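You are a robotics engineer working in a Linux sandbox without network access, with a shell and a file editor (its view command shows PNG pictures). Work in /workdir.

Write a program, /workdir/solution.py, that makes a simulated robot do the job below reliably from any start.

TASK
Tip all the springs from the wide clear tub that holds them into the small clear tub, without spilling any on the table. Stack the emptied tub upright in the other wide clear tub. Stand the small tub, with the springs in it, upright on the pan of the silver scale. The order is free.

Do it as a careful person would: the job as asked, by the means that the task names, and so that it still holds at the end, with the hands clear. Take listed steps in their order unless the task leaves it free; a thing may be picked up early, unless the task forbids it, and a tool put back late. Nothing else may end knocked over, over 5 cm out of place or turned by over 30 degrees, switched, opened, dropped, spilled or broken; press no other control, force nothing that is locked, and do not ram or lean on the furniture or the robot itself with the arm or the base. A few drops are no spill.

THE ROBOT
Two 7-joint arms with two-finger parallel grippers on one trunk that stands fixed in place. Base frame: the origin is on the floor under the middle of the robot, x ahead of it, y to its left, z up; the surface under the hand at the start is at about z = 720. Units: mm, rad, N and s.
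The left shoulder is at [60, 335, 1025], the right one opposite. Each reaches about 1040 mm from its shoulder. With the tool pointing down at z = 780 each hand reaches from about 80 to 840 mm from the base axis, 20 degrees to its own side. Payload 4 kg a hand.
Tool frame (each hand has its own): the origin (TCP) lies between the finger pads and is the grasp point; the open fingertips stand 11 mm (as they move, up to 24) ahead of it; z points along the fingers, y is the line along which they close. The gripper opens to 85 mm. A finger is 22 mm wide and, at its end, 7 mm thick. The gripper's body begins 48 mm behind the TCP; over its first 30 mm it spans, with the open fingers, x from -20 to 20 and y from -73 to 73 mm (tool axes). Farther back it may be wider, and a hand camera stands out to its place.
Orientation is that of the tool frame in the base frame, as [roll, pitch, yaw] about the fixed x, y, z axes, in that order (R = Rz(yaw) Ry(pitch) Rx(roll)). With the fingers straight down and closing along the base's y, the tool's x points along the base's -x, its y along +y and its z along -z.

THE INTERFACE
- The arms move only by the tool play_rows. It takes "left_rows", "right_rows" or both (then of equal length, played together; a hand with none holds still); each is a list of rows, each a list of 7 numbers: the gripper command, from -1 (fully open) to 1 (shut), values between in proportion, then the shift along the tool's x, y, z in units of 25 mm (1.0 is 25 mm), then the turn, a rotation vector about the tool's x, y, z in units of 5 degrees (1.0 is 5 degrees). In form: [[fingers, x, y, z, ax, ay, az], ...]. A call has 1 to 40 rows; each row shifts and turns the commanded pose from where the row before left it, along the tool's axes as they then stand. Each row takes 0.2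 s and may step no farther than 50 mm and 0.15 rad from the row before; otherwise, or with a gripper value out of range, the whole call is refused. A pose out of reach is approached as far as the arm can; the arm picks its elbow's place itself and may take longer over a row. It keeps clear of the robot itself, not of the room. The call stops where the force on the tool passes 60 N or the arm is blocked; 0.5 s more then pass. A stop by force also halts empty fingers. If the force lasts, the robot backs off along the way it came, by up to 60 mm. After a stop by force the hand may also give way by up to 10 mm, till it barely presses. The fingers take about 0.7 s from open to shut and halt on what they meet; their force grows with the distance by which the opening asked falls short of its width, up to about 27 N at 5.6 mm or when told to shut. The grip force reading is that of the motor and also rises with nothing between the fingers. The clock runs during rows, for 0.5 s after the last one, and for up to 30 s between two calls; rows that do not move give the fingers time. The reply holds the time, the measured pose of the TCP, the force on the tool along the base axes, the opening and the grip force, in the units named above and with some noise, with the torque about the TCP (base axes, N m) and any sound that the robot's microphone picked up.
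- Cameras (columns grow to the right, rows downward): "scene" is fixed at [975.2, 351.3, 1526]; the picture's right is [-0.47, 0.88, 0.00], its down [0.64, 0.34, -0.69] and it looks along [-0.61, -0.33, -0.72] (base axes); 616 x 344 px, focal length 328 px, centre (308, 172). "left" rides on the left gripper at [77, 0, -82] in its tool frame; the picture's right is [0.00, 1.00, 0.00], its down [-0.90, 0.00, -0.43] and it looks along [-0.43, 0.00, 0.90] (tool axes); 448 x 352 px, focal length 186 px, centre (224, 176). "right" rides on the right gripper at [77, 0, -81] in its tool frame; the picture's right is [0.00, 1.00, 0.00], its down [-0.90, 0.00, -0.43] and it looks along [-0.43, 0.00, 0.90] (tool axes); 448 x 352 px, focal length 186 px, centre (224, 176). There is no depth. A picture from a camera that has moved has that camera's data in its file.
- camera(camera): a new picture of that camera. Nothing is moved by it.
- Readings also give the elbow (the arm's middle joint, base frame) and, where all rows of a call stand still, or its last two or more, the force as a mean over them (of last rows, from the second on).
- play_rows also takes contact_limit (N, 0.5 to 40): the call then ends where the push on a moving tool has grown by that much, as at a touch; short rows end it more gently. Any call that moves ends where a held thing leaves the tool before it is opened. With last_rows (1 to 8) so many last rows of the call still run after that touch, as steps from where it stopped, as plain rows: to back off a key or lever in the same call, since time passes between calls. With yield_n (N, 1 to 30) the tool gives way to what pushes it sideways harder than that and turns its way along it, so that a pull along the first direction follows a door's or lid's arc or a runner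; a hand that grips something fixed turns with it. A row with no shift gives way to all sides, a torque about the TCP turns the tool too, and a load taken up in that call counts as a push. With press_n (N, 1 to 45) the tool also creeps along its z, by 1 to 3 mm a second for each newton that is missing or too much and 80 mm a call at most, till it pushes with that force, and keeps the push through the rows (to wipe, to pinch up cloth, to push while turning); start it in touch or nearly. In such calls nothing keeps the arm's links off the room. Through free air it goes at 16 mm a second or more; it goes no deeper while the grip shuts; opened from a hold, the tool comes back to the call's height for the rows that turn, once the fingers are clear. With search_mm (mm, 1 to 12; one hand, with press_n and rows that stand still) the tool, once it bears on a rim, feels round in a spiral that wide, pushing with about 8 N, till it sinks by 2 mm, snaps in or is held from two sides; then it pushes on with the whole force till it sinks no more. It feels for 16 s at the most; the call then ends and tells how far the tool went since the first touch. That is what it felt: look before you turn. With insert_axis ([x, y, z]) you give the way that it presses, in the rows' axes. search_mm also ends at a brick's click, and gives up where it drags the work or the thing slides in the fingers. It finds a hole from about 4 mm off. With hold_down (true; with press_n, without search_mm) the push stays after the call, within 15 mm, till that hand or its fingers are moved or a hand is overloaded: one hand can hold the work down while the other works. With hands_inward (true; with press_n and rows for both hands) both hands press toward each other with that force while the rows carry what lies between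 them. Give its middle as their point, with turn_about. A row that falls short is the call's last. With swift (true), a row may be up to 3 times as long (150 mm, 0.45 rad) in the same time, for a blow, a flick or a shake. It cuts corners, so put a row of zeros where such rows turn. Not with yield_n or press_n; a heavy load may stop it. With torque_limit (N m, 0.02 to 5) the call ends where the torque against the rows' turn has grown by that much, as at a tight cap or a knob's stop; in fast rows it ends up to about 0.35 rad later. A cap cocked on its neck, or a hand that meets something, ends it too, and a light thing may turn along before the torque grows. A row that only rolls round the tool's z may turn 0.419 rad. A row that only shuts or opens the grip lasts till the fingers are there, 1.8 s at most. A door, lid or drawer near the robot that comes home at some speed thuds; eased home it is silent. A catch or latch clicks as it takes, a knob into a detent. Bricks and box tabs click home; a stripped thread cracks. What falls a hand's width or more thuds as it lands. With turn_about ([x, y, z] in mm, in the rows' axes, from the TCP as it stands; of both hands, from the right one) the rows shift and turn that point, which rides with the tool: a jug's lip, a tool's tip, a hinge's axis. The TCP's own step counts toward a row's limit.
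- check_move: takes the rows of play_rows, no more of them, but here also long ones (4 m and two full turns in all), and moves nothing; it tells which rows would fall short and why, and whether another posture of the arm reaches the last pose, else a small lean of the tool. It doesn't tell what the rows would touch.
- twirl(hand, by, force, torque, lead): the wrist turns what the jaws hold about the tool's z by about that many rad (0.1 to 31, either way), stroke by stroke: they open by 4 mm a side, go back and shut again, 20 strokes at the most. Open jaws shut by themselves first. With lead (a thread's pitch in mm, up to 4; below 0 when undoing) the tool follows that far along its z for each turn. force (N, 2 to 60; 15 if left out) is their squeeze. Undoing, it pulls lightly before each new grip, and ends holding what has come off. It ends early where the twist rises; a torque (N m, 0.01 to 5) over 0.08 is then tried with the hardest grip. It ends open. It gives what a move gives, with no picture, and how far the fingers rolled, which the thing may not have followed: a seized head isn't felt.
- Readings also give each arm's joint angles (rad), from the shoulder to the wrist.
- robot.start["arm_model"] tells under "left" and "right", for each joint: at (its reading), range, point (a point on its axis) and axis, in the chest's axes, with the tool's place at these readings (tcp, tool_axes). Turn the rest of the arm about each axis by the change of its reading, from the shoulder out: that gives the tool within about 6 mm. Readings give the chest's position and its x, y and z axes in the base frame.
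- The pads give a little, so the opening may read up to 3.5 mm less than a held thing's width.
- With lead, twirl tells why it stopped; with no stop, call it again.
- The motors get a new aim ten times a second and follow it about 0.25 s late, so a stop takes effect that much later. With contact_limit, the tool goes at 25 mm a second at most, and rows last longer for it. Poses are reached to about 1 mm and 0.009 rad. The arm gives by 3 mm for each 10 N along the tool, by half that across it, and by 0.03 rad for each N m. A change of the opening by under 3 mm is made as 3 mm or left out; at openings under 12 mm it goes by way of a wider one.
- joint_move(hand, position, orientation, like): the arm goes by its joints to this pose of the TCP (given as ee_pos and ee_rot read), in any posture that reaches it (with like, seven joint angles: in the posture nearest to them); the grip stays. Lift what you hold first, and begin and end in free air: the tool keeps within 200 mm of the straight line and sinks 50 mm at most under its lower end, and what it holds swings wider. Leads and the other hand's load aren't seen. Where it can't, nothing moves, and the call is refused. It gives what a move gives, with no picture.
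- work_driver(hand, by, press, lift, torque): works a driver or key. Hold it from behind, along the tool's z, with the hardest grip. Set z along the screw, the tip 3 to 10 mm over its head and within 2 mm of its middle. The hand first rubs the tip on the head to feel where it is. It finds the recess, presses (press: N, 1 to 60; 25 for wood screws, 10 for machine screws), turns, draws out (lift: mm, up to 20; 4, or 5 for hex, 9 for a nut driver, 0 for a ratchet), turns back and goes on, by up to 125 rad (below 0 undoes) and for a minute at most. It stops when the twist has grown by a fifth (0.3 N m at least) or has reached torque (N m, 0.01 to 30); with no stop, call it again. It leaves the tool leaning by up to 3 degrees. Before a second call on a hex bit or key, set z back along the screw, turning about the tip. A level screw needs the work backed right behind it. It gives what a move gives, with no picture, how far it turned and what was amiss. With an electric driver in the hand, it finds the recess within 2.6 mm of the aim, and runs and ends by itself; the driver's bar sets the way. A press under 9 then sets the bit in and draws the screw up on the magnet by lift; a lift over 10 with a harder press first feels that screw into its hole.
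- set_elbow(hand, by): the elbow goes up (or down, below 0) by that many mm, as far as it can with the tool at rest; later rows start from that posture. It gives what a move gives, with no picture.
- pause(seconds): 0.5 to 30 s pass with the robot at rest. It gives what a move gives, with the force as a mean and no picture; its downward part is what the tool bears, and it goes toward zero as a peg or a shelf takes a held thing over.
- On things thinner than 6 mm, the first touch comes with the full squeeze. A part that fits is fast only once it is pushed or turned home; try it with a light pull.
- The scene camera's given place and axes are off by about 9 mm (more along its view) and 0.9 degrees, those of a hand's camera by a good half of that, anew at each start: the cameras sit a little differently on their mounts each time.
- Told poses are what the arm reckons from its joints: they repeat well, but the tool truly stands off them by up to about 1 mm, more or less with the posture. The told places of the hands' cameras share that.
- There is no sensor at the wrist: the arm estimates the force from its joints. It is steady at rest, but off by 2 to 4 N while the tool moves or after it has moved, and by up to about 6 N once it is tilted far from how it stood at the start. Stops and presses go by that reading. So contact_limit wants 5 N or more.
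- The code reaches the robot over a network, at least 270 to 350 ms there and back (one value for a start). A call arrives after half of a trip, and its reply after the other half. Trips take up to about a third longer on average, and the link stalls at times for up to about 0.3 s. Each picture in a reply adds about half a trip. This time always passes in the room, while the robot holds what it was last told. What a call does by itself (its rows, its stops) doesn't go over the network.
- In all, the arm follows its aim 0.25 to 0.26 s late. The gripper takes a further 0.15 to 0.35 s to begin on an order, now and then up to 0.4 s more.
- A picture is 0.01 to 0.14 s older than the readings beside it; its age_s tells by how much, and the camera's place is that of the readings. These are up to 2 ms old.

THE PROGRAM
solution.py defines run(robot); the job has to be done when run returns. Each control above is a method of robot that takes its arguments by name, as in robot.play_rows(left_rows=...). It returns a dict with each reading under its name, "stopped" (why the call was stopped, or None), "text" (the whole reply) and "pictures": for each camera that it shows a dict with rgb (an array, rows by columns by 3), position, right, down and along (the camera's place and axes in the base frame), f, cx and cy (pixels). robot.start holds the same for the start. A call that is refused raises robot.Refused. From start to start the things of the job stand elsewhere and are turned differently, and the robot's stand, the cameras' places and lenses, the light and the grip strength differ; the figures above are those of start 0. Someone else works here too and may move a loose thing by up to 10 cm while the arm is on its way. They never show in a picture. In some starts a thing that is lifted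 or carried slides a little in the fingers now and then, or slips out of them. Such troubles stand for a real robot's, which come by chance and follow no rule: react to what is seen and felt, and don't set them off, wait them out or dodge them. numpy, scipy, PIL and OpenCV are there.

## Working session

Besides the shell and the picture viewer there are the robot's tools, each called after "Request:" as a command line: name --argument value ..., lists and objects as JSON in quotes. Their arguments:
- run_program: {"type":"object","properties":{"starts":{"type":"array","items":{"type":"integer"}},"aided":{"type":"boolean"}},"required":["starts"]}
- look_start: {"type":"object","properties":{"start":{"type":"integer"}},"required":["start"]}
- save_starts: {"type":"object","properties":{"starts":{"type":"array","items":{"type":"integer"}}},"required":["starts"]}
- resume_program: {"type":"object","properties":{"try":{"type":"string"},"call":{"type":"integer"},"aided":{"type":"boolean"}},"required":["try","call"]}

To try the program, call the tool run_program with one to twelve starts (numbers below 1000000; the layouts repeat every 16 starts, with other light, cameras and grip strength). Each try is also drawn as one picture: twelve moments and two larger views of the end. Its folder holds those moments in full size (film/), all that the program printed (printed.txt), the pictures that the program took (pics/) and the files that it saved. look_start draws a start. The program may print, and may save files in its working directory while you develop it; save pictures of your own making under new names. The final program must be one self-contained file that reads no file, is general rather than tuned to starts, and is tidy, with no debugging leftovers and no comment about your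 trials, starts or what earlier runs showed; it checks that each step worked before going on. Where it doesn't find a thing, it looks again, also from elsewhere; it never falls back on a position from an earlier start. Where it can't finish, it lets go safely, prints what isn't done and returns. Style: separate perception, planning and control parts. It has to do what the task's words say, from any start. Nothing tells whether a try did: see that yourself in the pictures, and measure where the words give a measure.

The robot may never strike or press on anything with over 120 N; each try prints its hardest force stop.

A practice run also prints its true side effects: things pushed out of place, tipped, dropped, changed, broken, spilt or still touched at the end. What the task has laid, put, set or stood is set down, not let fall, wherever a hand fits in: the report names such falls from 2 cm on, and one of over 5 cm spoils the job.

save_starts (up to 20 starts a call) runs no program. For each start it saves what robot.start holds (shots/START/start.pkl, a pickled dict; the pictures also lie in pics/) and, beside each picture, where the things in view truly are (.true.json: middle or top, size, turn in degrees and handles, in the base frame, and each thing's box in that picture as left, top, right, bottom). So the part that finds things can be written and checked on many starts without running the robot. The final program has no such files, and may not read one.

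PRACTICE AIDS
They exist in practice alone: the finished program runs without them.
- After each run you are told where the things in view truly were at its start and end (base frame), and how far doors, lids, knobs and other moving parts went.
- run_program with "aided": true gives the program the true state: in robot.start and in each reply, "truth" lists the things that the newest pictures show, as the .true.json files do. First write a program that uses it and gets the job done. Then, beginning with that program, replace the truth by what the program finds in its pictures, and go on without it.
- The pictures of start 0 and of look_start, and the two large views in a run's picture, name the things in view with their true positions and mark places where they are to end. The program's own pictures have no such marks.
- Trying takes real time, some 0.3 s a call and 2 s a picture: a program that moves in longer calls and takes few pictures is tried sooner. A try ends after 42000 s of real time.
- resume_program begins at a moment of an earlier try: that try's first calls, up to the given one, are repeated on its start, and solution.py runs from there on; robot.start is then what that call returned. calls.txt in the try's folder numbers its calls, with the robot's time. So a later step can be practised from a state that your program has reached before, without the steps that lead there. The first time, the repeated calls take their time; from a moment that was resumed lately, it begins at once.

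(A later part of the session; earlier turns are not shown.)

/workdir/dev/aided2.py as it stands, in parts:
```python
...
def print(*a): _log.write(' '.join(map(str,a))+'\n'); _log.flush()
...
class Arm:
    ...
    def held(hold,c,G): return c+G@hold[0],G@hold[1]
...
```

View /tmp/m.png

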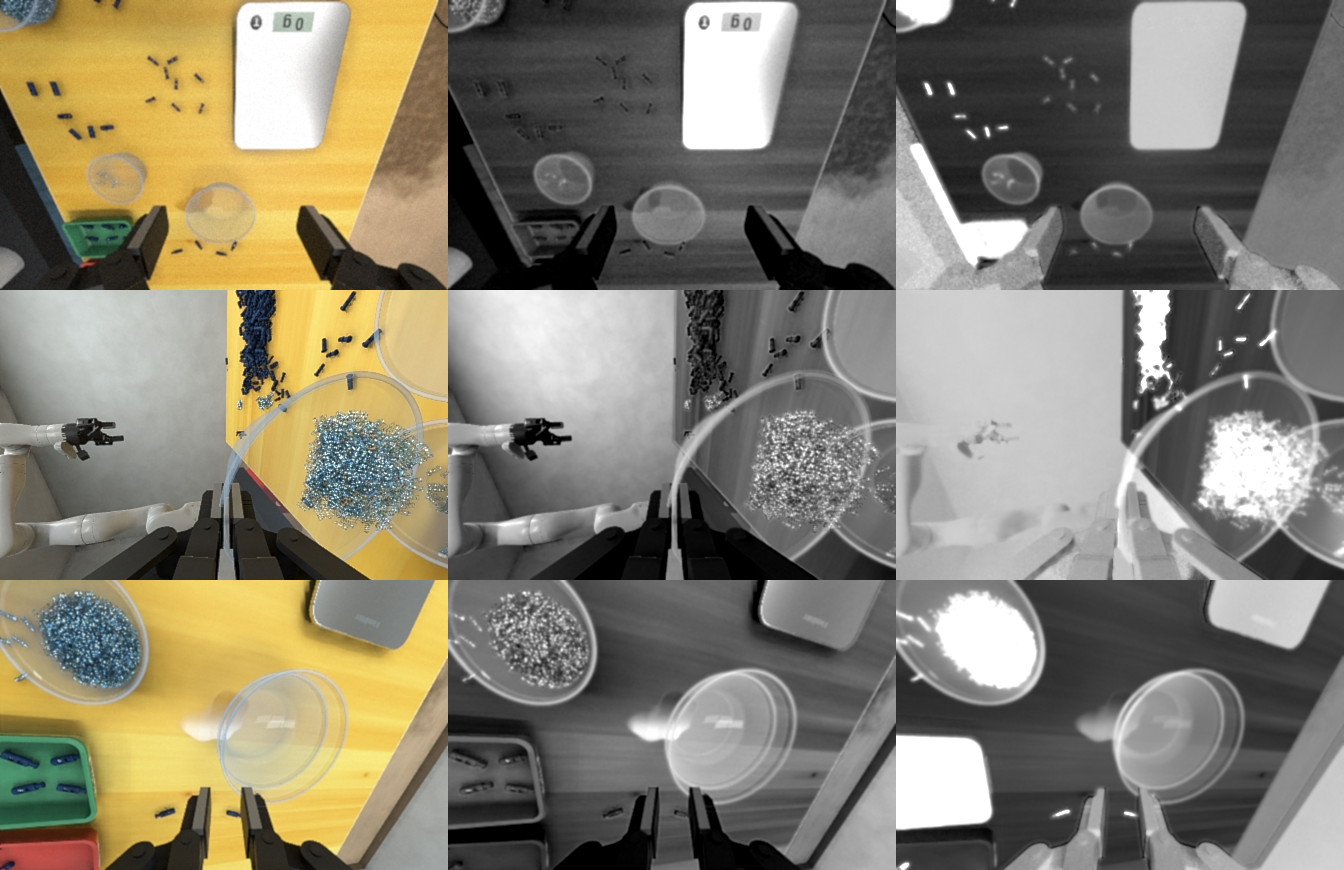

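```bash
cd /workdir; cat > dev/p0.py <<'E'
"""Tip the springs into the small tub, nest the emptied tub, stand the small tub on the scale.

Lengths are in mm and angles in rad; poses are 4x4 matrices. The pose of a tub has its
origin in the middle of its rim and its z along its axis; its x points to where it is held.
"""
from dataclasses import dataclass
from itertools import combinations

import cv2
import numpy as np
from scipy.optimize import least_squares
from scipy.spatial.transform import Rotation

DEG = np.pi / 180
UP = np.array([0.0, 0.0, 1.0])
TABLE_Z = 720.0


@dataclass(frozen=True)
class Tub:
    name: str
    radius: float       # of the middle of the rolled rim
    height: float       # of the middle of the rolled rim over the foot
    foot_radius: float
    lean: float         # of the wall where the fingers pinch it
    grip_depth: float   # of the fingertips under the rim


SPRING_TUB = Tub("spring tub", 71.5, 60.5, 49.0, 14 * DEG, 27.0)
EMPTY_TUB = Tub("other wide tub", 68.5, 60.5, 47.0, 14 * DEG, 27.0)
SMALL_TUB = Tub("small tub", 47.5, 54.5, 37.0, 10 * DEG, 22.0)
BEAD = 1.5                  # half the thickness of a rolled rim
NEST_RISE = 24.0            # of the spring tub's foot when it sits in the other wide tub
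SCALE_SIZE = (190.0, 150.0)
SCALE_HEIGHT = 18.0
PAN_SHIFT = 18.0            # of the pan's middle from the scale's, away from the display


# ---------------------------------------------------------------- geometry

def unit(v):
    v = np.asarray(v, float)
    return v / np.maximum(np.linalg.norm(v, axis=-1, keepdims=True), 1e-9)


def shift(*xyz):
    pose = np.eye(4)
    pose[:3, 3] = np.ravel(xyz)
    return pose


def turn(*rotation_vector):
    pose = np.eye(4)
    pose[:3, :3] = cv2.Rodrigues(np.ravel(rotation_vector).astype(float))[0]
    return pose


def nudge(six):
    """The small pose made of three shifts and three turns."""
    return shift(six[:3]) @ turn(six[3:6])


def inverse(pose):
    return np.linalg.inv(pose)


def apply(pose, points):
    return np.asarray(points, float) @ pose[:3, :3].T + pose[:3, 3]


def turn_between(a, b):
    """Rotation vector from pose a to pose b, in a's axes."""
    return Rotation.from_matrix(a[:3, :3].T @ b[:3, :3]).as_rotvec()


def distance(a, b):
    return float(np.linalg.norm(a[:3, 3] - b[:3, 3]))


def level_distance(a, b):
    return float(np.linalg.norm(a[:2, 3] - b[:2, 3]))


def tilt_of(pose):
    return float(np.arccos(np.clip(pose[2, 2], -1, 1)))


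def heading_of(vector):
    return float(np.arctan2(vector[1], vector[0]))


def circle(radius, count, z=0.0):
    a = np.linspace(0, 2 * np.pi, count, endpoint=False)
    return np.stack([radius * np.cos(a), radius * np.sin(a), np.full(count, z)], -1)

E
cat > dev/p1.py <<'E'

# -------------------------------------------------------------- perception

class View:
    """One picture. `mount` corrects the camera's told pose, in the camera's own axes."""

    def __init__(self, picture, mount=None, opening=None):
        self.rgb = np.asarray(picture["rgb"], np.float32)
        self.focal = float(picture["f"])
        self.centre = np.array([picture["cx"], picture["cy"]]) - 0.5
        axes = np.column_stack([picture["right"], picture["down"], picture["along"]])
        self.told = shift(picture["position"]) @ turn(Rotation.from_matrix(axes).as_rotvec())
        self.mount = np.eye(4) if mount is None else mount
        self.red, self.green, self.blue = cv2.split(cv2.GaussianBlur(self.rgb, (0, 0), 0.6))
        self.paleness = (self.blue + 10) / (self.red + 10)
        self.free = np.ones(self.blue.shape, np.float32)
        if opening is not None:
            self._mask_gripper(opening)

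    def _mask_gripper(self, opening):
        """Blank out the dark pixels in the part of the picture where the fingers stand."""
        inner, outer = 0.75 * opening - 16, 0.75 * opening + 30
        half = np.array([(inner, 8), (outer, 8), (outer + 50, 50), (230, 95), (230, 180),
                         (0, 180), (0, 95), (inner, 95)])
        region = np.zeros(self.free.shape, np.uint8)
        for side in (-1, 1):
            cv2.fillPoly(region, [np.int32(half * (side, 1) + self.centre)], 1)
        dark = (region > 0) & (self.red < 0.45 * np.percentile(self.red, 90))
        self.free[cv2.dilate(dark.astype(np.uint8), np.ones((3, 3))) > 0] = 0

    @property
    def pose(self):
        return self.told @ self.mount

    def project(self, points):
        local = apply(inverse(self.pose), points)
        return self.centre + self.focal * local[..., :2] / np.maximum(local[..., 2:], 1.0)

    def rays(self, pixels):
        """Directions of these pixels, in the camera's axes."""
        xy = (np.asarray(pixels) - self.centre) / self.focal
        return unit(np.concatenate([xy, np.ones_like(xy[..., :1])], -1))


def sample(image, pixels):
    """The image's values at a 2-D array of pixels; 0 outside the picture."""
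    pixels = np.clip(pixels, -50, 5000).astype(np.float32)
    return cv2.remap(image, pixels[..., 0], pixels[..., 1], cv2.INTER_LINEAR)


def level_grid(z, step, x=(120, 980), y=(-600, 500)):
    """Points that cover the work area at one height."""
    xs, ys = np.meshgrid(np.arange(*x, step), np.arange(*y, step), indexing="ij")
    return np.stack([xs, ys, np.full(xs.shape, z)], -1)


def rim_profiles(view, tub, pose, reach, count=120):
    """How rim-like the picture is at offsets across the rim as expected at this pose.

    A rim is a line that is brighter in blue than both of its sides. Returns the pixels,
    their strength (0 where hidden), which rim points are in sight, and the rim's normals.
    """
    points = apply(pose, circle(tub.radius, count))
    line = view.project(points)
    tangent = unit(np.roll(line, -1, 0) - np.roll(line, 1, 0))
    normal = tangent[:, ::-1] * (1, -1)
    depth = np.maximum(apply(inverse(view.pose), points)[:, 2], 40)
    side = (normal * (1.6 + 1.2 * BEAD * view.focal / depth)[:, None])[:, None]
    pixels = line[:, None] + np.arange(-reach, reach + 0.1, 0.25)[:, None] * normal[:, None]

    def blue(at):
        return sum(sample(view.blue, at + k * tangent[:, None]) for k in (-1, 0, 1)) / 3

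    middle = (blue(pixels - 0.2 * side) + blue(pixels + 0.2 * side)) / 2
    one, other = blue(pixels - side), blue(pixels + side)
    flank = 0.7 * np.maximum(one, other) + 0.3 * np.minimum(one, other)
    free = np.minimum(sample(view.free, pixels - side), sample(view.free, pixels + side)) > 0.99
    strength = np.where(free, (middle - flank) / (middle + 20), 0)
    return pixels, strength, free.mean(1) > 0.6, normal


def rim_marks(view, tub, pose, reach):
    """The best rim pixel across each expected rim point: rim points, pixels, normals."""
    pixels, strength, in_sight, normal = rim_profiles(view, tub, pose, reach)
    rows, best = np.arange(len(pixels)), strength.argmax(1)
    good = in_sight & (strength[rows, best] > 0.02) & (best > 0) & (best < pixels.shape[1] - 1)
    return circle(tub.radius, len(rows))[good], pixels[rows, best][good], normal[good]
E
cat > dev/common.py <<'E'
import pickle,glob,os,sys
for f in ['p0','p1','p2','p3']:
    if os.path.exists(f'/workdir/dev/{f}.py'): exec(open(f'/workdir/dev/{f}.py').read())
np.set_printoptions(precision=2,suppress=True,linewidth=170)
NAMES={'clear spring tub':SPRING_TUB,'small packing tub':SMALL_TUB,'empty clear tub':EMPTY_TUB}
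def load(run): return pickle.load(open(f'{run}/shots.pkl','rb'))
def tr(r): return {t['name']:t for t in r.get('truth',[])}
def tool(r): 
    T=shift(r['right_ee_pos']); T[:3,:3]=Rotation.from_euler('xyz',r['right_ee_rot']).as_matrix(); return T
def view(r,m=None): return View(r['pictures']['right'],m,r['right_opening'])
E
cat > dev/ba.py <<'E'
from common import *
out={}
for run in sorted(glob.glob('/workdir/runs/00[46]*')):
    S=[r for r in load(run) if 'right' in r['pictures'] and r['label'].startswith(('survey','hover','near','at ','raised'))]
    x=np.zeros(6+2+4); sig=np.array([5,5,5,.01,.01,.01,.02,.05,2,2,2,2])
    if len(sys.argv)>1: sig[6:]=1e-5
    V=[view(r) for r in S]
    for reach in (7,4,2.5,2):
        obs=[]
        for r,v in zip(S,V):
            v.mount=nudge(x)
            for i,(n,tub) in enumerate(NAMES.items()):
                t=tr(r).get(n)
                if t and t['foot_top_z'][0]==720 and t['tilt']==0 and not(i==2 and 'small' in r['label']):
                    P=shift(*t['centre'][:2],720+tub.height); obs.append((v,i,tub,P,*rim_marks(v,tub,P,reach)))
        def res(x):
            o=[]
            for v,i,tub,P,pts,px,nr in obs:
                v.mount=nudge(x)
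                q=v.project(apply(P,pts*(1+x[8+i]/tub.radius))+UP*x[11])-v.centre
                q=q*(1+x[6]+x[7]*(q**2).sum(1,keepdims=True)/v.focal**2)+v.centre
                o.append(((q-px)*nr).sum(1))
            return np.concatenate(o+[x/sig*.3])
        s=least_squares(res,x,loss='soft_l1',f_scale=.4,x_scale=sig); x=s.x
    print(run[-11:],x[:3],x[3:6]/DEG,'f%% %.2f k%% %.2f'%(x[6]*100,x[7]*100),x[8:],'med %.2f'%np.median(abs(s.fun)),len(s.fun))
    out[run]=x[:6]
if len(sys.argv)>1: pickle.dump(out,open('/workdir/dev/mounts.pkl','wb'))
E
cd dev; python3 ba.py
```

```text
Traceback (most recent call last):
  File "/workdir/dev/ba.py", line 7, in <module>
    V=[view(r) for r in S]
       ~~~~^^^
  File "/workdir/dev/common.py", line 10, in view
    def view(r,m=None): return View(r['pictures']['right'],m,r['right_opening'])
                                                             ~^^^^^^^^^^^^^^^^^
KeyError: 'right_opening'
```

```bash
cd /workdir/dev; python3 -c "
from common import *
r=load('/workdir/runs/006_start2')[0]; print(r.keys())
for s in (0,1,2,5,9):
    d=pickle.load(open(f'/workdir/shots/{s}/start.pkl','rb')); M=inverse(tool(d))@view(d).told; print(M[:3,3],Rotation.from_matrix(M[:3,:3]).as_euler('xyz',degrees=True))
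"
python3 - <<'E'
s=open('common.py').read()
s=s[:s.index('def view(')]+'''def opening(r):
    if 'right_opening' in r: return r['right_opening']
    l=r['label']
    return 85 if 'survey' in l else 30 if l.startswith(('hover','near','at ','again')) else 20 if l.endswith(('open','done')) else 5
def view(r,m=None): return View(r['pictures']['right'],m,opening(r))
_d=pickle.load(open('/workdir/shots/0/start.pkl','rb')); CAM=inverse(tool(_d))@view(_d).told
'''
open('common.py','w').write(s)
E
python3 ba.py
```

```text
dict_keys(['stopped', 'text', 'taken', 'truth', 'pictures', 'label'])
[ 76.64   0.13 -81.35] [-25.52   0.04  89.95]
[ 76.02   0.3  -80.48] [-25.58   0.04  89.97]
[ 76.74   0.23 -81.65] [-25.48  -0.02  89.91]
[ 76.9   0.3 -81.4] [-25.49  -0.05  90.03]
[ 76.37   0.28 -81.81] [-25.39   0.02  89.97]
/004_start0 [ -3.27  -5.57 -35.57] [-1.53  1.22  1.02] f% 5.56 k% -2.43 [-0.41  0.22 -0.35 -1.61] med 0.56 506
/004_start6 [  3.05   3.49 -12.43] [ 0.15  0.45 -0.26] f% 0.04 k% 0.01 [-0.11  0.34 -0.74 -2.02] med 0.59 911
006_start10 [ -2.53  -0.94 -15.35] [ 0.31  0.43 -0.11] f% 1.98 k% 0.58 [0.44 1.   1.98 4.32] med 0.46 750
006_start11 [  2.31   2.52 -14.33] [-0.3   0.38  0.31] f% 2.75 k% -0.47 [3.06 2.03 0.54 4.36] med 0.33 701
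006_start13 [-4.52  4.74  6.82] [-0.08  0.34  0.53] f% -0.80 k% -0.23 [ 0.37 -0.12 -0.58 -7.28] med 0.31 995
/006_start2 [ -5.65   2.76 -17.34] [ 0.08 -0.28 -0.02] f% 2.50 k% 1.11 [1.9  1.87 1.81 0.11] med 0.30 749
/006_start3 [ -1.1   -3.03 -12.11] [0.68 0.23 0.08] f% 1.01 k% 0.39 [ 0.08  1.71  1.95 -5.33] med 0.30 758
/006_start4 [-4.38 -7.23  1.8 ] [-0.19  0.87 -0.32] f% 1.81 k% -0.93 [ 1.    0.99  1.09 -3.37] med 0.48 761
/006_start5 [-1.16  1.22 -3.7 ] [ 0.01  0.25 -0.34] f% 0.73 k% 0.00 [1.87 2.11 2.4  4.79] med 0.17 1687
/006_start7 [-2.03  5.47 -5.84] [ 0.25 -0.15 -0.57] f% 0.24 k% 0.29 [2.3  2.01 2.31 2.5 ] med 0.29 872
/006_start8 [ -0.42  -2.08 -18.69] [-1.04 -0.32  0.1 ] f% 2.63 k% -0.25 [ 1.63  1.3   1.09 -4.03] med 0.51 739
/006_start9 [  7.41  -2.01 -25.68] [-0.15 -1.01  0.36] f% 4.06 k% -1.52 [ 0.18 -0.58 -0.34 -3.2 ] med 0.53 1221
```

```bash
cd /workdir/dev; python3 - <<'E'
s=open('ba.py').read()
s=s.replace("for reach in (7,4,2.5,2):","for reach,dmin in ((6,250),(3,250),(4,150),(2.5,150),(4,0),(2.5,0),(2,0)):")
s=s.replace("P=shift(*t['centre'][:2],720+tub.height); obs","P=shift(*t['centre'][:2],720+tub.height)\n                    if (inverse(v.pose)@P)[2,3]>dmin: obs")
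s=s.replace("loss='soft_l1',f_scale=.4","loss='cauchy',f_scale=reach/4").replace("[x/sig*.3]","[np.tile(x/sig*.1,25)]")
s+='''
    if run.endswith('006_start8'):
        ims=[]
        for v in [V[i] for i in (0,2,4,6)]:
            im=cv2.resize(v.rgb[:300,:,::-1].astype(np.uint8),None,fx=1.5,fy=1.5); im[cv2.resize(v.free[:300],None,fx=1.5,fy=1.5)<.5]=(60,0,60)
            for w,i,tub,P,pts,px,nr in obs:
                if w is v:
                    for p in v.project(apply(P,circle(tub.radius,40))): cv2.circle(im,tuple(int(a) for a in np.clip((p+.5)*1.5,-9,999)),1,(0,0,255),-1)
            ims.append(im)
        cv2.imwrite('/tmp/m.png',np.vstack([np.hstack(ims[:2]),np.hstack(ims[2:])]))
'''.replace('\n','\n',1)
s=s.replace("if len(sys.argv)>1: pickle.dump(out,open('/workdir/dev/mounts.pkl','wb'))\n","")+"if len(sys.argv)>1: pickle.dump(out,open('/workdir/dev/mounts.pkl','wb'))\n"
s=s.replace("np.median(abs(s.fun))","np.median(abs(s.fun[:-300]))")
open('ba.py','w').write(s)
E
python3 ba.py
```

```text
/004_start0 [ 1.23  8.31 -7.8 ] [0.83 0.62 1.1 ] f% 3.94 k% 0.87 [ 1.44  1.57  1.23 -6.2 ] med 0.42 1253
/004_start6 [  2.64   5.59 -18.58] [ 0.65  0.47 -0.35] f% 3.97 k% -0.93 [ 1.38  1.11  0.48 -1.75] med 0.49 1423
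006_start10 [-1.04 -2.   -2.49] [-0.05  0.19 -0.17] f% -0.38 k% 0.90 [1.82 2.01 2.43 5.34] med 0.24 1216
006_start11 [2.43 0.65 1.53] [-0.19  0.37  0.32] f% 0.47 k% -1.00 [2.07 1.05 1.86 0.59] med 0.37 1185
006_start13 [-1.74  5.03 -0.54] [-0.08  0.03  0.18] f% 0.34 k% -0.22 [2.62 2.13 2.75 6.63] med 0.17 1479
/006_start2 [ -4.88   3.78 -10.32] [ 0.18 -0.4  -0.04] f% 0.71 k% 0.48 [1.95 1.89 1.85 1.13] med 0.28 1091
/006_start3 [  0.33  -3.25 -20.71] [ 0.34 -0.02 -0.  ] f% 2.56 k% -0.27 [1.42 1.67 2.35 1.59] med 0.27 1067
/006_start4 [ -6.12  -2.57 -11.96] [ 0.27  1.04 -0.2 ] f% 4.97 k% -3.06 [ 0.76  0.94  1.37 -2.28] med 0.50 960
/006_start5 [-10.91  -5.23  19.19] [-0.09  1.77  0.27] f% -2.15 k% 0.07 [ 0.94  0.12  0.59 -1.35] med 0.80 1091
/006_start7 [-2.04  4.79 -4.14] [ 0.22 -0.14 -0.57] f% 0.08 k% 0.21 [2.35 1.99 2.31 1.35] med 0.27 1139
/006_start8 [  0.92   3.5  -10.34] [-0.52 -0.55  0.09] f% 0.51 k% 0.70 [2.25 2.   2.21 0.77] med 0.25 1153
/006_start9 [ 4.7  -7.02  0.98] [-0.91 -0.36 -0.04] f% -2.62 k% -3.79 [-1.12  0.64  1.62 -2.28] med 0.42 1839
```

View /tmp/m.png

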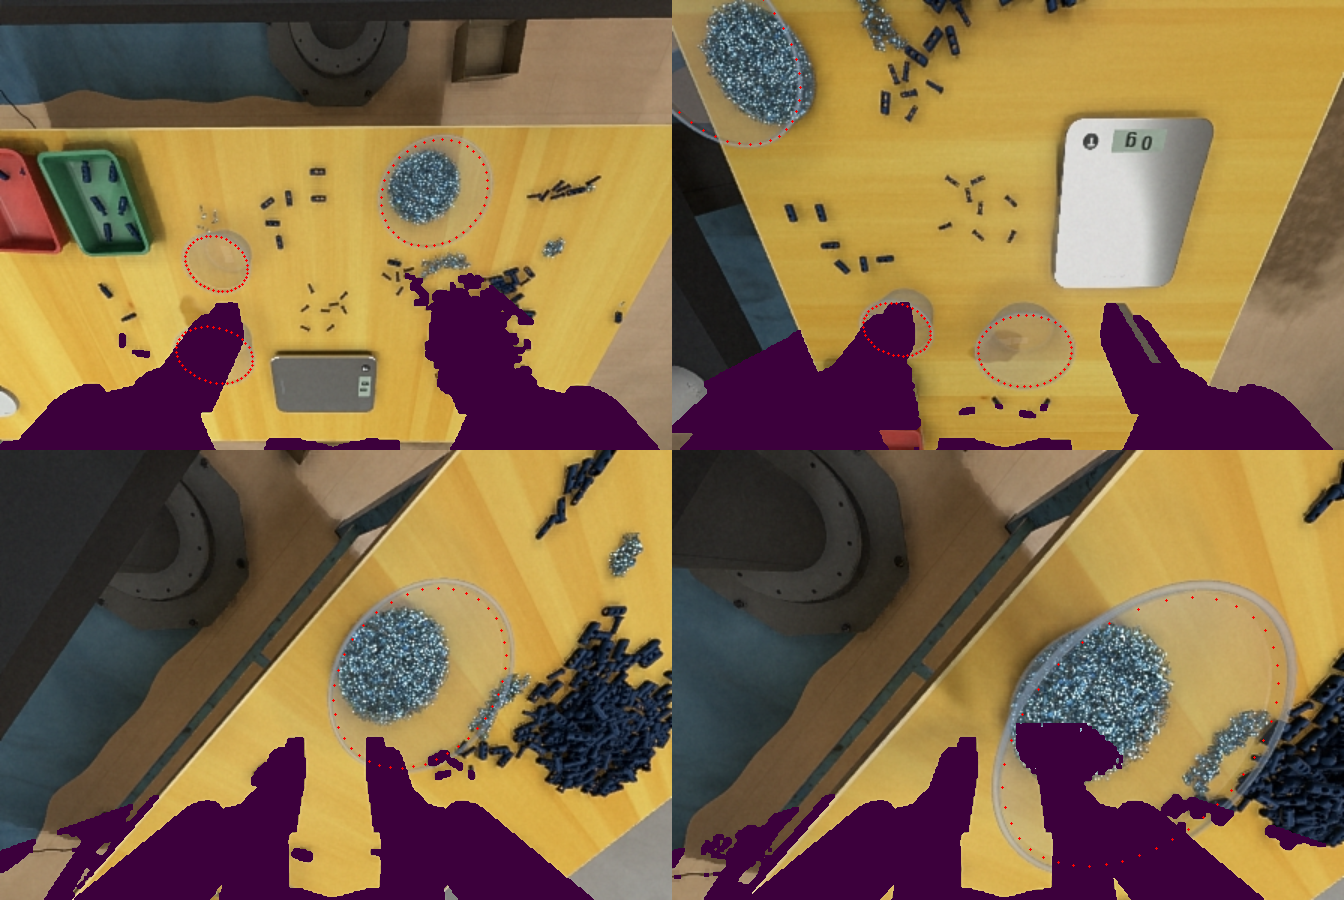

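```bash
cd /workdir/dev; sed -i 's/"spring tub", 71.5, 60.5/"spring tub", 73.5, 62.0/; s/"other wide tub", 68.5, 60.5/"other wide tub", 70.5, 62.0/; s/"small tub", 47.5, 54.5/"small tub", 49.5, 56.0/; s/^BEAD = 1.5 /BEAD = 1.8 /' p0.py; sed -i 's/.02,.05,2,2,2,2/.005,.005,1,1,1,1/; s/x\/sig\*.1,25/x\/sig*.2,25/' ba.py; python3 ba.py; python3 ba.py 1 | cut -c1-60,100-
```

```text
/004_start0 [4.68 5.56 2.64] [0.01 0.05 0.64] f% 0.34 k% -0.19 [0.76 0.35 0.54 0.19] med 0.31 1831
/004_start6 [ 3.27  2.59 -5.04] [ 0.16  0.42 -0.36] f% 0.22 k% -0.28 [0.51 0.37 0.27 0.01] med 0.40 1962
006_start10 [-1.31 -2.47  0.78] [ 0.    0.2  -0.11] f% -0.58 k% 0.69 [0.6  0.46 0.48 1.23] med 0.28 1660
006_start11 [ 3.45  2.16 -0.05] [-0.07  0.25  0.24] f% -0.05 k% -0.53 [ 0.33 -0.57  0.19  0.98] med 0.40 1478
006_start13 [-2.32  1.42 -1.31] [-0.56  0.26 -0.06] f% 0.26 k% 0.89 [ 0.29  0.21 -0.06  1.49] med 0.19 1271
/006_start2 [-3.52  3.98 -7.45] [ 0.14 -0.57 -0.06] f% -0.05 k% 0.06 [0.11 0.14 0.35 1.47] med 0.33 1764
/006_start3 [ 0.4  -3.96 -8.71] [ 0.18 -0.02 -0.03] f% -0.27 k% 0.15 [ 0.44 -0.05  0.54  0.18] med 0.24 1607
/006_start4 [0.72 1.38 4.93] [ 0.55  0.15 -0.21] f% -0.54 k% 0.32 [0.13 0.59 0.67 1.36] med 0.47 1628
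/006_start5 [-1.47  3.19 -4.62] [ 0.14  0.28 -0.31] f% 0.33 k% 0.22 [0.57 0.32 0.22 4.68] med 0.26 2578
/006_start7 [-1.93  4.94 -1.81] [ 0.26 -0.15 -0.5 ] f% -0.25 k% -0.05 [ 0.58  0.42  0.41 -0.7 ] med 0.31 1745
/006_start8 [ 2.48  4.53 -8.72] [-0.44 -0.75  0.02] f% 0.12 k% 0.23 [0.27 0.29 0.26 0.35] med 0.31 1786
/006_start9 [ 3.59  2.38 -3.45] [ 0.14 -0.32  0.16] f% 0.24 k% -0.24 [1.26 0.59 0.28 0.86] med 0.21 2723
/004_start0 [5.38 5.86 4.41] [ 0.09 -0.05  0.6 ] f% 0.00 k% 
/004_start6 [ 3.49  2.93 -3.99] [ 0.24  0.43 -0.4 ] f% -0.0051
006_start10 [-0.74 -2.79  2.66] [-0.01  0.07 -0.12] f% -0.006
006_start11 [3.9  2.   0.48] [-0.04  0.1   0.2 ] f% -0.00 k%
006_start13 [-5.43  3.67  2.13] [-0.03  0.67  0.25] f% 0.00 
/006_start2 [-3.78  3.43 -5.68] [ 0.16 -0.56 -0.06] f% -0.0082
/006_start3 [ 0.91 -3.6  -8.31] [ 0.25 -0.12 -0.04] f% -0.0001
/006_start4 [1.35 1.38 7.1 ] [ 0.69 -0.03 -0.31] f% -0.00 k%
/006_start5 [-2.62 -0.24  0.64] [-0.05  0.48 -0.36] f% 0.00 
/006_start7 [-1.02  5.92 -2.15] [ 0.4  -0.29 -0.57] f% -0.0079
/006_start8 [ 2.61  4.49 -7.17] [-0.41 -0.78  0.04] f% -0.002
/006_start9 [ 4.93 -1.18  0.07] [-0.37 -0.66  0.19] f% -0.00
```

```bash
cd /workdir/dev; sed -i 's/"spring tub", 73.5, 62.0/"spring tub", 73.9, 62.4/; s/"other wide tub", 70.5, 62.0/"other wide tub", 70.8, 62.4/; s/"small tub", 49.5, 56.0/"small tub", 49.9, 56.4/' p0.py; python3 ba.py 1 >/dev/null; cat > /tmp/fg.py <<'E'
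import sys; sys.path.insert(0,'/workdir/dev')
from common import *
M=pickle.load(open('/workdir/dev/mounts.pkl','rb')); ims=[]
for s in (2,3,7):
    run=f'/workdir/runs/006_start{s}'; v=view(load(run)[2 if s!=2 else 3],nudge(M[run])); T=v.told@inverse(CAM)
    x0,y0,S=120,190,6
    im=cv2.resize((255*(v.rgb[y0:270,x0:330,::-1]/255)**.6).astype(np.uint8),None,fx=S,fy=S,interpolation=cv2.INTER_CUBIC)
    for side in (1,-1):
        P=np.array([(11,49.5,-20),(11,49.5,11),(11,42.5,11),(-11,42.5,11),(-11,42.5,-20)])*(1,side,1)
        cv2.polylines(im,[np.int32((v.project(apply(T,P))+.5-(x0,y0))*S)],False,(0,0,255),1)
    ims.append(im)
cv2.imwrite('/tmp/m.png',cv2.resize(np.vstack(ims),None,fx=.7,fy=.7,interpolation=cv2.INTER_AREA))
E
python3 /tmp/fg.py
```

```text
(no output)
```

View /tmp/m.png

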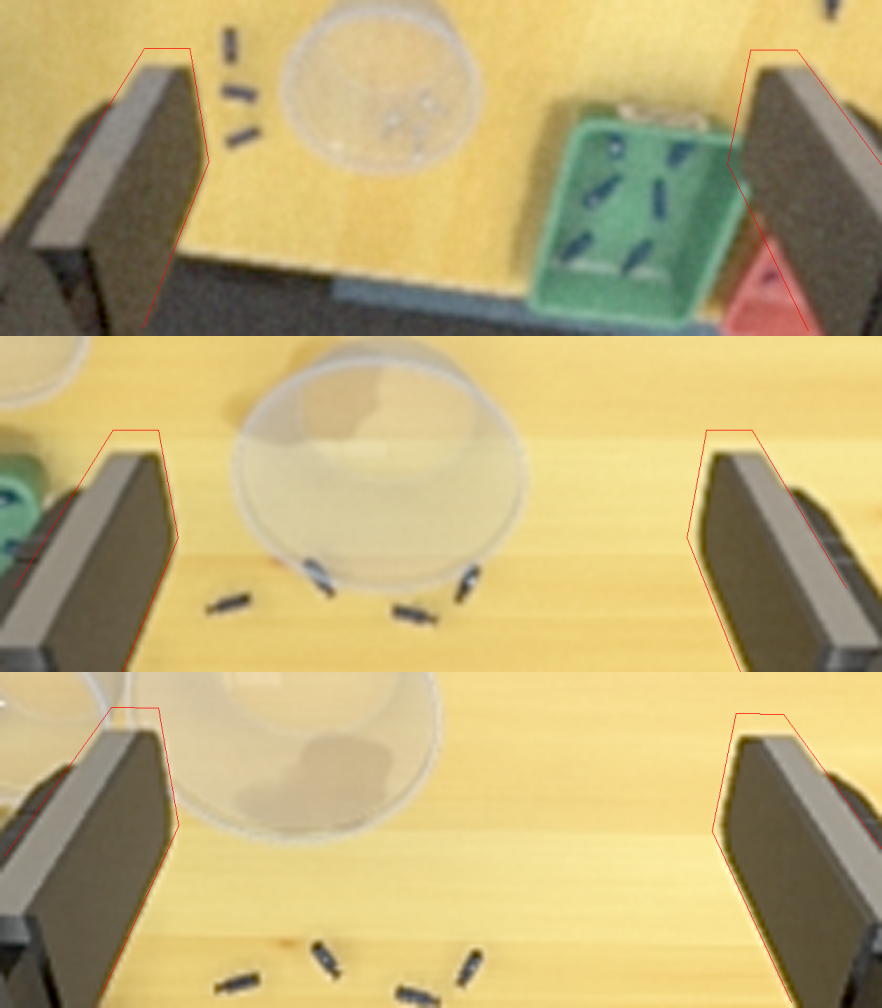

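```bash
cd /workdir/dev; python3 - <<'E'
s=open('p1.py').read()
s=s[:s.index('def rim_profiles')]+'''def line_strength(middle, one, other, floor):
    """By what share a line's middle stands out over both of its sides."""
    flank = 0.7 * np.maximum(one, other) + 0.3 * np.minimum(one, other)
    return (middle - flank) / (middle + floor)


@dataclass
class Marks:
    """Where a view shows a rim: the rim's points, their pixels and the normals there."""
    view: View
    points: np.ndarray
    pixels: np.ndarray
    normals: np.ndarray
    in_sight: int

    def misses(self, pose):
        return ((self.view.project(apply(pose, self.points)) - self.pixels) * self.normals).sum(1)


@dataclass
class Sighting:
    pose: np.ndarray
    support: float      # share of the rim in sight that is confirmed
    in_sight: float     # share of the rim that is in sight
    miss: float         # mean distance of the marks from the rim, in pixels

    @property
    def sure(self):
        return self.support > 0.7 and self.in_sight > 0.4

    @property
    def merit(self):
        return self.support * min(1.0, 0.5 + self.in_sight) - 0.1 * self.miss


RIM_POINTS = 120


def rim_marks(view, tub, pose, reach):
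    """Look for the rim, a line bluer than its sides, within `reach` pixels of this pose."""
    ring = circle(tub.radius, RIM_POINTS)
    line = view.project(apply(pose, ring))
    tangent = unit(np.roll(line, -1, 0) - np.roll(line, 1, 0))
    normal = tangent[:, ::-1] * (1, -1)
    depth = np.maximum(apply(inverse(view.pose) @ pose, ring)[:, 2], 40)
    side = (normal * (1.6 + BEAD * view.focal / depth)[:, None])[:, None]
    offsets = np.arange(-reach, reach + 0.1, 0.25)
    pixels = line[:, None] + offsets[:, None] * normal[:, None]

    def value(at):
        return sum(sample(view.cues, at + k * tangent[:, None]) for k in (-1.2, 0, 1.2)) / 3

    middle = (value(pixels - 0.2 * side) + value(pixels + 0.2 * side)) / 2
    cues = line_strength(middle, value(pixels - side), value(pixels + side), np.array([20, 0.1]))
    strength = np.maximum(cues[..., 0], np.minimum(cues[..., 1], 0.04 + 0.1 * cues[..., 1]))
    free = np.minimum(sample(view.clear, pixels - side), sample(view.clear, pixels + side)) > 0.99
    strength = np.where(free, strength, 0) * (1 - 0.3 * (offsets / (reach + 2)) ** 2)
    in_sight = free.mean(1) > 0.6
    rows, best = np.arange(RIM_POINTS), strength.argmax(1)
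    good = in_sight & (strength[rows, best] > 0.015) & (best > 0) & (best < len(offsets) - 1)
    return Marks(view, ring[good], pixels[rows, best][good], normal[good], int(in_sight.sum()))


def robust_solve(misses, start, spread, tolerance, rounds=3):
    """Parameters near 0 (within about `spread`) that make most of the misses small."""
    x, spread = np.array(start, float), np.asarray(spread, float)
    for _ in range(rounds):
        miss = misses(x)
        slopes = np.column_stack([(misses(x + step) - miss) * 100 for step in np.diag(spread / 100)])
        weighted = slopes.T / (1 + (miss / tolerance) ** 2) ** 2
        x -= spread * np.linalg.solve(weighted @ slopes + np.eye(len(x)), weighted @ miss + x / spread)
    return x


STANDING = (15, 15, 0.3, 0.002, 0.002)    # how far a guess may be off: shifts, then tilts
LOOSE = (15, 15, 6, 0.06, 0.06)
HELD = (0.7, 5, 5, 0.08, 0.08)            # the same, about the pinched point of the rim


def fit_rim(views, tub, guess, spread, reaches=(6, 3, 2)):
    """Refine the pose of a tub from its rim."""
    pivot = shift(tub.radius if spread is HELD else 0, 0, 0)
    before, after = guess @ pivot, inverse(pivot)

    def posed(x):
        return before @ nudge(np.append(x, 0)) @ after

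    def misses(x):
        pose = posed(x)
        return np.concatenate([m.misses(pose) for m in marks])

    x = np.zeros(5)
    for reach in reaches:
        marks = [rim_marks(view, tub, posed(x), reach) for view in views]
        x = robust_solve(misses, x, spread, 0.7 * reach)
    miss, in_sight = np.abs(misses(x)), sum(m.in_sight for m in marks)
    return Sighting(posed(x), (miss < 1.0).sum() / max(in_sight, 1),
                    max(m.in_sight for m in marks) / RIM_POINTS, miss.mean() if miss.size else 9.0)


def rim_candidates(view, radius, z, count=4, step=2.0):
    """Middles of the likeliest level rings of this radius at this height."""
    grid = level_grid(z, step)
    pixels = view.project(grid)
    blue, clear = sample(view.blue, pixels), np.float32(sample(view.clear, pixels) > 0.99)
    blue, clear = cv2.GaussianBlur(blue, (0, 0), 0.7), cv2.erode(clear, np.ones((5, 5)))

    def moved(image, by):
        matrix = np.float32([[1, 0, -by[1] / step], [0, 1, -by[0] / step]])
        return cv2.warpAffine(image, matrix, image.shape[::-1])

    votes, seen = np.zeros_like(blue), np.zeros_like(blue)
    for way in circle(1.0, 48)[:24]:
        line = line_strength(blue, moved(blue, 6 * way), moved(blue, -6 * way), 20)
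        line = cv2.dilate(np.clip(line / 0.06, 0, 1), np.ones((2, 2))) * clear
        for side in (-radius, radius):
            votes += moved(line, side * way)
            seen += moved(clear, side * way)
    score = cv2.GaussianBlur(votes / np.maximum(seen, 30), (0, 0), 0.7)
    middles = []
    for _ in range(count):
        row, column = np.unravel_index(score.argmax(), score.shape)
        if score[row, column] > 0.25:
            middles.append(grid[row, column])
        cv2.circle(score, (int(column), int(row)), int(12 / step), 0, -1)
    return middles


def spring_share(view, tub, pose):
    """Share of a tub's floor, as far as it is in sight, that shows springs."""
    floor = np.array([circle(r * tub.foot_radius, 24, 8 - tub.height) for r in (0.25, 0.5, 0.75)])
    pixels = view.project(apply(pose, floor))
    return sample(view.springs, pixels).sum() / max(sample(view.free, pixels).sum(), 20)


def find_tubs(view, tub, foot_z=TABLE_Z, spread=STANDING):
    """Every sure sighting of this tub with its foot at this height."""
    found = []
    for middle in rim_candidates(view, tub.radius, foot_z + tub.height):
        sighting = fit_rim([view], tub, shift(middle), spread, (4, 3, 2))
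        if sighting.sure and (tub is SMALL_TUB or which_wide_tub(view, sighting.pose) is tub):
            found.append(sighting)
    return found


def which_wide_tub(view, pose):
    """The spring tub is the one with springs in it, and else the slightly wider one."""
    if spring_share(view, SPRING_TUB, pose) > 0.5:
        return SPRING_TUB
    return max((SPRING_TUB, EMPTY_TUB), key=lambda t: fit_rim([view], t, pose, STANDING).merit)


def find_held(view, tub, expected):
    """The tub in the fingers, which may have slid or swung from where it is expected."""
    best = fit_rim([view], tub, expected, HELD)
    if best.support < 0.85:
        pivot = shift(tub.radius, 0, 0)
        for slide, roll, pitch in product((0, -7, -14, 7), (0, -7, 7, -14, 14), (0, -5, 5, -10, 10)):
            moved = nudge([0, 0, slide, roll * DEG, pitch * DEG, 0])
            other = fit_rim([view], tub, expected @ pivot @ moved @ inverse(pivot), HELD, (10, 6, 3, 2))
            if other.merit > best.merit + 0.03:
                best = other
            if best.support > 0.9 and best.sure:
                break
    return best


FINGERTIP = np.array([(11, 49.7, -1), (11, 49.7, 6.7), (11, 42.7, 6.7), (-11, 42.7, 6.7),
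                      (-11, 42.7, -8)])     # outline of an open fingertip, seen from its camera


def fingertip_marks(views, tool):
    """The corners of both open fingertips (base frame, as in views[0]) and their pixels."""
    backdrop = np.median([view.red - view.blue for view in views], 0)
    steps = np.arange(-20, 20.1, 0.25)
    shifts = np.stack(np.meshgrid(steps, steps), -1).reshape(-1, 1, 2)
    points, pixels = [], []
    for side in (1, -1):
        corners = apply(tool, FINGERTIP * (1, side, 1))
        outline = views[0].project(corners)
        contrast = 0
        for a, b in zip(outline, outline[1:]):
            edge, out = shifts + np.linspace(a, b, 8)[1:-1], side * unit(b - a)[::-1] * (-1, 1)
            contrast += (sample(backdrop, edge + out) - sample(backdrop, edge - out)).sum(1)
        points.append(corners)
        pixels.append(outline + shifts[contrast.argmax()])
    return np.concatenate(points), np.concatenate(pixels)


def calibrate_mount(views, tool):
    """How the hand camera truly sits, from views with open fingers; `tool` is views[0]'s.

    The fingertips fix its place. The rims, which must agree between the views, fix its aim.
    """
    spread, x, marks = [5, 5, 5, 0.01, 0.01, 0.01], np.zeros(6), []

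    def remount(x):
        for view in views:
            view.mount = nudge(x)

    def misses(x):
        remount(x)
        fingers = (views[0].project(corners) - pixels).ravel()
        return np.concatenate([fingers] * 8 + [m.misses(posed(x, i)) for i, m in marks])

    def posed(x, i):
        return shift(x[6 + 2 * i], x[7 + 2 * i], 0) @ tubs[i][1]

    for _ in range(2):
        remount(x)
        corners, pixels = fingertip_marks(views, tool)
        x = robust_solve(misses, x, spread, 50)
    remount(x)
    found = [(tub, [s for view in views for s in find_tubs(view, tub)]) for tub in TUBS]
    tubs = [(tub, max(seen, key=lambda s: s.merit).pose) for tub, seen in found if seen]
    x, spread = np.append(x, np.zeros(2 * len(tubs))), spread + [10] * (2 * len(tubs))
    for tolerance in (4, 2, 1):
        marks = []
        for (i, (tub, _)), view in product(enumerate(tubs), views):
            sighting = fit_rim([view], tub, posed(x, i), STANDING)
            if sighting.sure:
                marks.append((i, rim_marks(view, tub, sighting.pose, 2)))
        x = robust_solve(misses, x, spread, tolerance)
        remount(x)
    return nudge(x)


def find_pan(view, step=1.5):
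    """The middle of the scale's pan: the scale is a grey slab of known size on the table."""
    grid = level_grid(TABLE_Z + SCALE_HEIGHT, step)
    pixels = view.project(grid)
    paleness, green = sample(view.paleness, pixels), sample(view.green, pixels)
    free = sample(view.free, pixels) > 0.99
    slabs = []
    for level in (0.6, 0.67, 0.74, 0.81, 0.88, 0.95):
        grey = np.uint8(free & (paleness > level) & (paleness < 1.45))
        grey = cv2.morphologyEx(grey, cv2.MORPH_OPEN, disc(12 / step))
        for contour in cv2.findContours(grey, cv2.RETR_EXTERNAL, cv2.CHAIN_APPROX_NONE)[0]:
            outline = np.float32(grid[contour[:, 0, 1], contour[:, 0, 0], :2])
            middle, sides, angle = cv2.minAreaRect(outline)
            error = np.abs(np.sort(sides)[::-1] - SCALE_SIZE).max()
            if error < 10 and cv2.contourArea(outline) > 0.92 * sides[0] * sides[1]:
                slabs.append((error, middle, (angle + 90 * (sides[0] < sides[1])) * DEG))
    if not slabs:
        return None
    _, middle, angle = min(slabs)
    slab = shift(*middle, TABLE_Z + SCALE_HEIGHT) @ turn(0, 0, angle)
    local = apply(inverse(slab), grid)
    inside = (np.abs(local[..., :2]) < np.array(SCALE_SIZE) / 2 - 10).all(-1)
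    ink = cv2.morphologyEx(green, cv2.MORPH_BLACKHAT, disc(12 / step)) / (green + 20)
    ends = [(ink[inside & (side * local[..., 0] > 50)] ** 2).sum() for side in (1, -1)]
    return apply(slab, [-PAN_SHIFT if ends[0] > ends[1] else PAN_SHIFT, 0, 0])
'''
s=s.replace('''            self._mask_gripper(opening)
''','''            self._mask_gripper(opening)
        self.cues = cv2.merge([self.blue, self.paleness])
        self.springs = self._find_springs() * self.free
        self.clear = self.free - self.springs

    def _find_springs(self):
        """Springs lying together are bluish, glittering and not dark."""
        mean = cv2.blur(self.blue, (7, 7))
        grain = cv2.cornerMinEigenVal(self.blue, 5) ** 2
        glitter = cv2.blur(grain ** 0.25, (5, 5)) / (mean + 20)
        mask = (cv2.blur(self.paleness, (5, 5)) > 0.9) & (glitter > 0.02) & (mean > 0.3 * self.light)
        return np.float32(cv2.morphologyEx(np.uint8(mask), cv2.MORPH_OPEN, disc(5)))
''').replace("        self.free = np.ones(","        self.light = np.percentile(self.red, 90)\n        self.free = np.ones(").replace("0.45 * np.percentile(self.red, 90)","0.45 * self.light")
s=s.replace('''def level_grid''','''def disc(radius):
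    return cv2.getStructuringElement(cv2.MORPH_ELLIPSE, (2 * int(radius) + 1,) * 2)


def level_grid''')
open('p1.py','w').write(s)
s=open('p0.py').read()
s=s.replace("import combinations","import product").replace("from scipy.optimize import least_squares\n","").replace("BEAD =","TUBS = (SPRING_TUB, EMPTY_TUB, SMALL_TUB)\nBEAD =").replace("(190.0, 150.0)","(205.0, 158.0)")
open('p0.py','w').write(s)
E
cat > t1.py <<'E'
from common import *
import time
M=pickle.load(open('/workdir/dev/mounts.pkl','rb')); out={}
print([t['size'] for r in load('/workdir/runs/006_start2') for t in r['truth'] if t['name']=='small scale'][:1])
for run in sorted(glob.glob('/workdir/runs/00[46]*')):
    S=[r for r in load(run) if r['label'].startswith('survey')]; V=[view(r) for r in S]
    T={}
    for r in S: T.update(tr(r))
    t0=time.process_time(); m=calibrate_mount(V,V[0].told@inverse(CAM)); t0=time.process_time()-t0; out[run]=m
    d=inverse(nudge(M[run]))@m
    print(run[-11:],'%.1fs'%t0,d[:3,3].round(1),turn_between(np.eye(4),d)/DEG,end=' ')
    for n,tub in NAMES.items():
        print('|',' '.join('/'.join('%.1f'%np.linalg.norm(s.pose[:2,3]-T[n]['centre'][:2]) for s in find_tubs(v,tub)) or '-' for v in V),end=' ')
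    print('| pan',' '.join('-' if p is None else '%.1f'%np.linalg.norm(p-T['small scale pan']['top']) for p in map(find_pan,V)))
pickle.dump(out,open('mounts2.pkl','wb'))
E
python3 t1.py
```

```text
[[170.0, 220.0, 18.0]]
/004_start0 2.1s [ 0.1 -0.4 -1.5] [-0.17  0.08  0.12] | - - - - | 1.2/445.9 0.8 1.5 1.2 | 3.4 1.4 1.8 3.4 | pan - - - 0.8
/004_start6 2.0s [ 0.4 -0.9 -0.2] [-0.27 -0.01  0.33] | 2.4 - 3.1 1.9 | 2.1 1.1 1.6 1.4 | 5.5 2.7 3.8 - | pan - - - 1.6
006_start10 2.0s [-1.2 -2.  -1.9] [-0.23  0.26  0.18] | 3.1 - - - | 1.3 - 2.0 1.5 | 1.6 1.0 0.2 0.3 | pan 4.1 - - -
006_start11 2.0s [ 0.1  0.3 -1.5] [-0.12  0.11 -0.03] | 0.6/573.4 - - 0.8 | 2.4 - 1.2 2.2 | - 2.7 2.9 2.9 | pan 0.6 2.4 0.4 -
006_start13 2.1s [ 0.4 -0.3 -0.9] [ 0.07  0.13 -0.23] | 2.3 - - - | 1.1 - - - | 2.5 0.4 0.3 0.3 | pan 3.4 - - -
/006_start2 2.0s [-1.  -0.3 -0.8] [-0.11  0.17  0.09] | 0.9 - - 0.4 | 1.2 - 0.9 1.5 | 2.8 1.0 1.3 1.4 | pan 2.0 - - -
/006_start3 2.0s [-0.8 -1.3 -1. ] [-0.18  0.14  0.07] | 0.9 - - - | 1.2/412.9 - 1.6 1.1 | 2.3 0.8 0.4 0.2 | pan 5.8 - - -
/006_start4 2.2s [-1.4 -0.1 -0.8] [-0.18  0.24  0.21] | 1.3 - - 1.1 | 2.2 - 1.5 2.0 | 4.9 1.4 2.4 2.5 | pan - 0.4 - -
/006_start5 2.0s [-0.3  0.3 -0.7] [ 0.15 -0.28 -0.34] | 2.6/489.5 - - - | 3.5/306.9 3.5 3.8 3.7 | 4.6 3.4 3.6 3.7 | pan 4.3 - 5.5 5.5
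/006_start7 1.9s [-0.2 -1.1 -0.9] [-0.19  0.1   0.07] | 1.5 - - - | 1.5/281.4 - 1.9 1.4 | 2.8 0.1 0.6 0.8 | pan 3.5 - - -
/006_start8 2.0s [-1.3 -0.9 -0.8] [-0.18  0.22  0.15] | 1.2 - - - | 1.0/352.8 0.9 1.4 1.1 | - 0.5 1.1 0.6 | pan 1.8 - - -
/006_start9 2.0s [-0.5  0.1 -2. ] [0.18 0.28 0.  ] | 2.2 - - - | 1.4 1.4 1.2 1.8 | 2.0 0.2 0.1 0.3 | pan 4.8 - - -
```

```bash
cd /workdir/dev; sed -i 's/(205.0, 158.0)/(220.0, 170.0)/' p0.py; sed -i 's/49\.7/50.0/g; s/42\.7/43.0/g; s/6\.7)/6.6)/g' p1.py; python3 - <<'E'
s=open('p1.py').read()
s=s.replace("    in_sight: int\n","    in_sight: int\n    contrast: float     # median strength of the line right where it was expected\n")
s=s.replace("    return Marks(view, ring[good], pixels[rows, best][good], normal[good], int(in_sight.sum()))",
"    contrast = np.median(cues[in_sight, len(offsets) // 2], 0).max() if in_sight.any() else 0.0\n    return Marks(view, ring[good], pixels[rows, best][good], normal[good], in_sight.sum(), contrast)")
open('p1.py','w').write(s)
E
cat > t2.py <<'E'
from common import *
M=pickle.load(open('/workdir/dev/mounts2.pkl','rb')); good=[];bad=[];ims=[]
for run in sorted(M):
    S=[r for r in load(run) if r['label'].startswith(('survey','hover c','near c'))][:6]
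    T={}
    for r in S: T.update(tr(r))
    for r in S:
      v=view(r,M[run])
      for n,tub in NAMES.items():
        for s in find_tubs(v,tub):
            m=rim_marks(v,tub,s.pose,2); e=np.linalg.norm(s.pose[:2,3]-T[n]['centre'][:2])
            row=[s.support,s.in_sight,s.miss,m.contrast*10]
            (good if e<10 else bad).append(row)
            if e>=10:
                im=v.rgb[...,::-1].astype(np.uint8).copy(); cv2.polylines(im,[np.int32(v.project(apply(s.pose,circle(tub.radius,40))))],True,(0,0,255)); ims.append(cv2.resize(im,None,fx=.5,fy=.5,interpolation=cv2.INTER_AREA))
print(np.percentile(good,[0,2,10,50,90,100],axis=0)); print(np.array(bad))
ims=ims[:10]
while len(ims)%5: ims.append(ims[0]*0)
cv2.imwrite('/tmp/m.png',np.vstack([np.hstack(ims[i:i+5]) for i in range(0,len(ims),5)]))
E
python3 t2.py
```

```text
[[0.82 0.41 0.09 0.57]
 [0.91 0.45 0.12 0.63]
 [0.94 0.59 0.16 0.83]
 [1.   1.   0.24 1.35]
 [1.   1.   0.41 2.18]
 [1.   1.   0.54 2.46]]
[[0.73 0.59 0.57 0.94]
 [1.   0.42 0.17 0.69]
 [0.7  0.59 0.52 0.57]
 [0.82 0.7  0.57 0.83]
 [0.73 0.58 0.41 0.62]
 [0.83 0.59 0.32 0.73]
 [0.88 0.57 0.33 0.86]]
```

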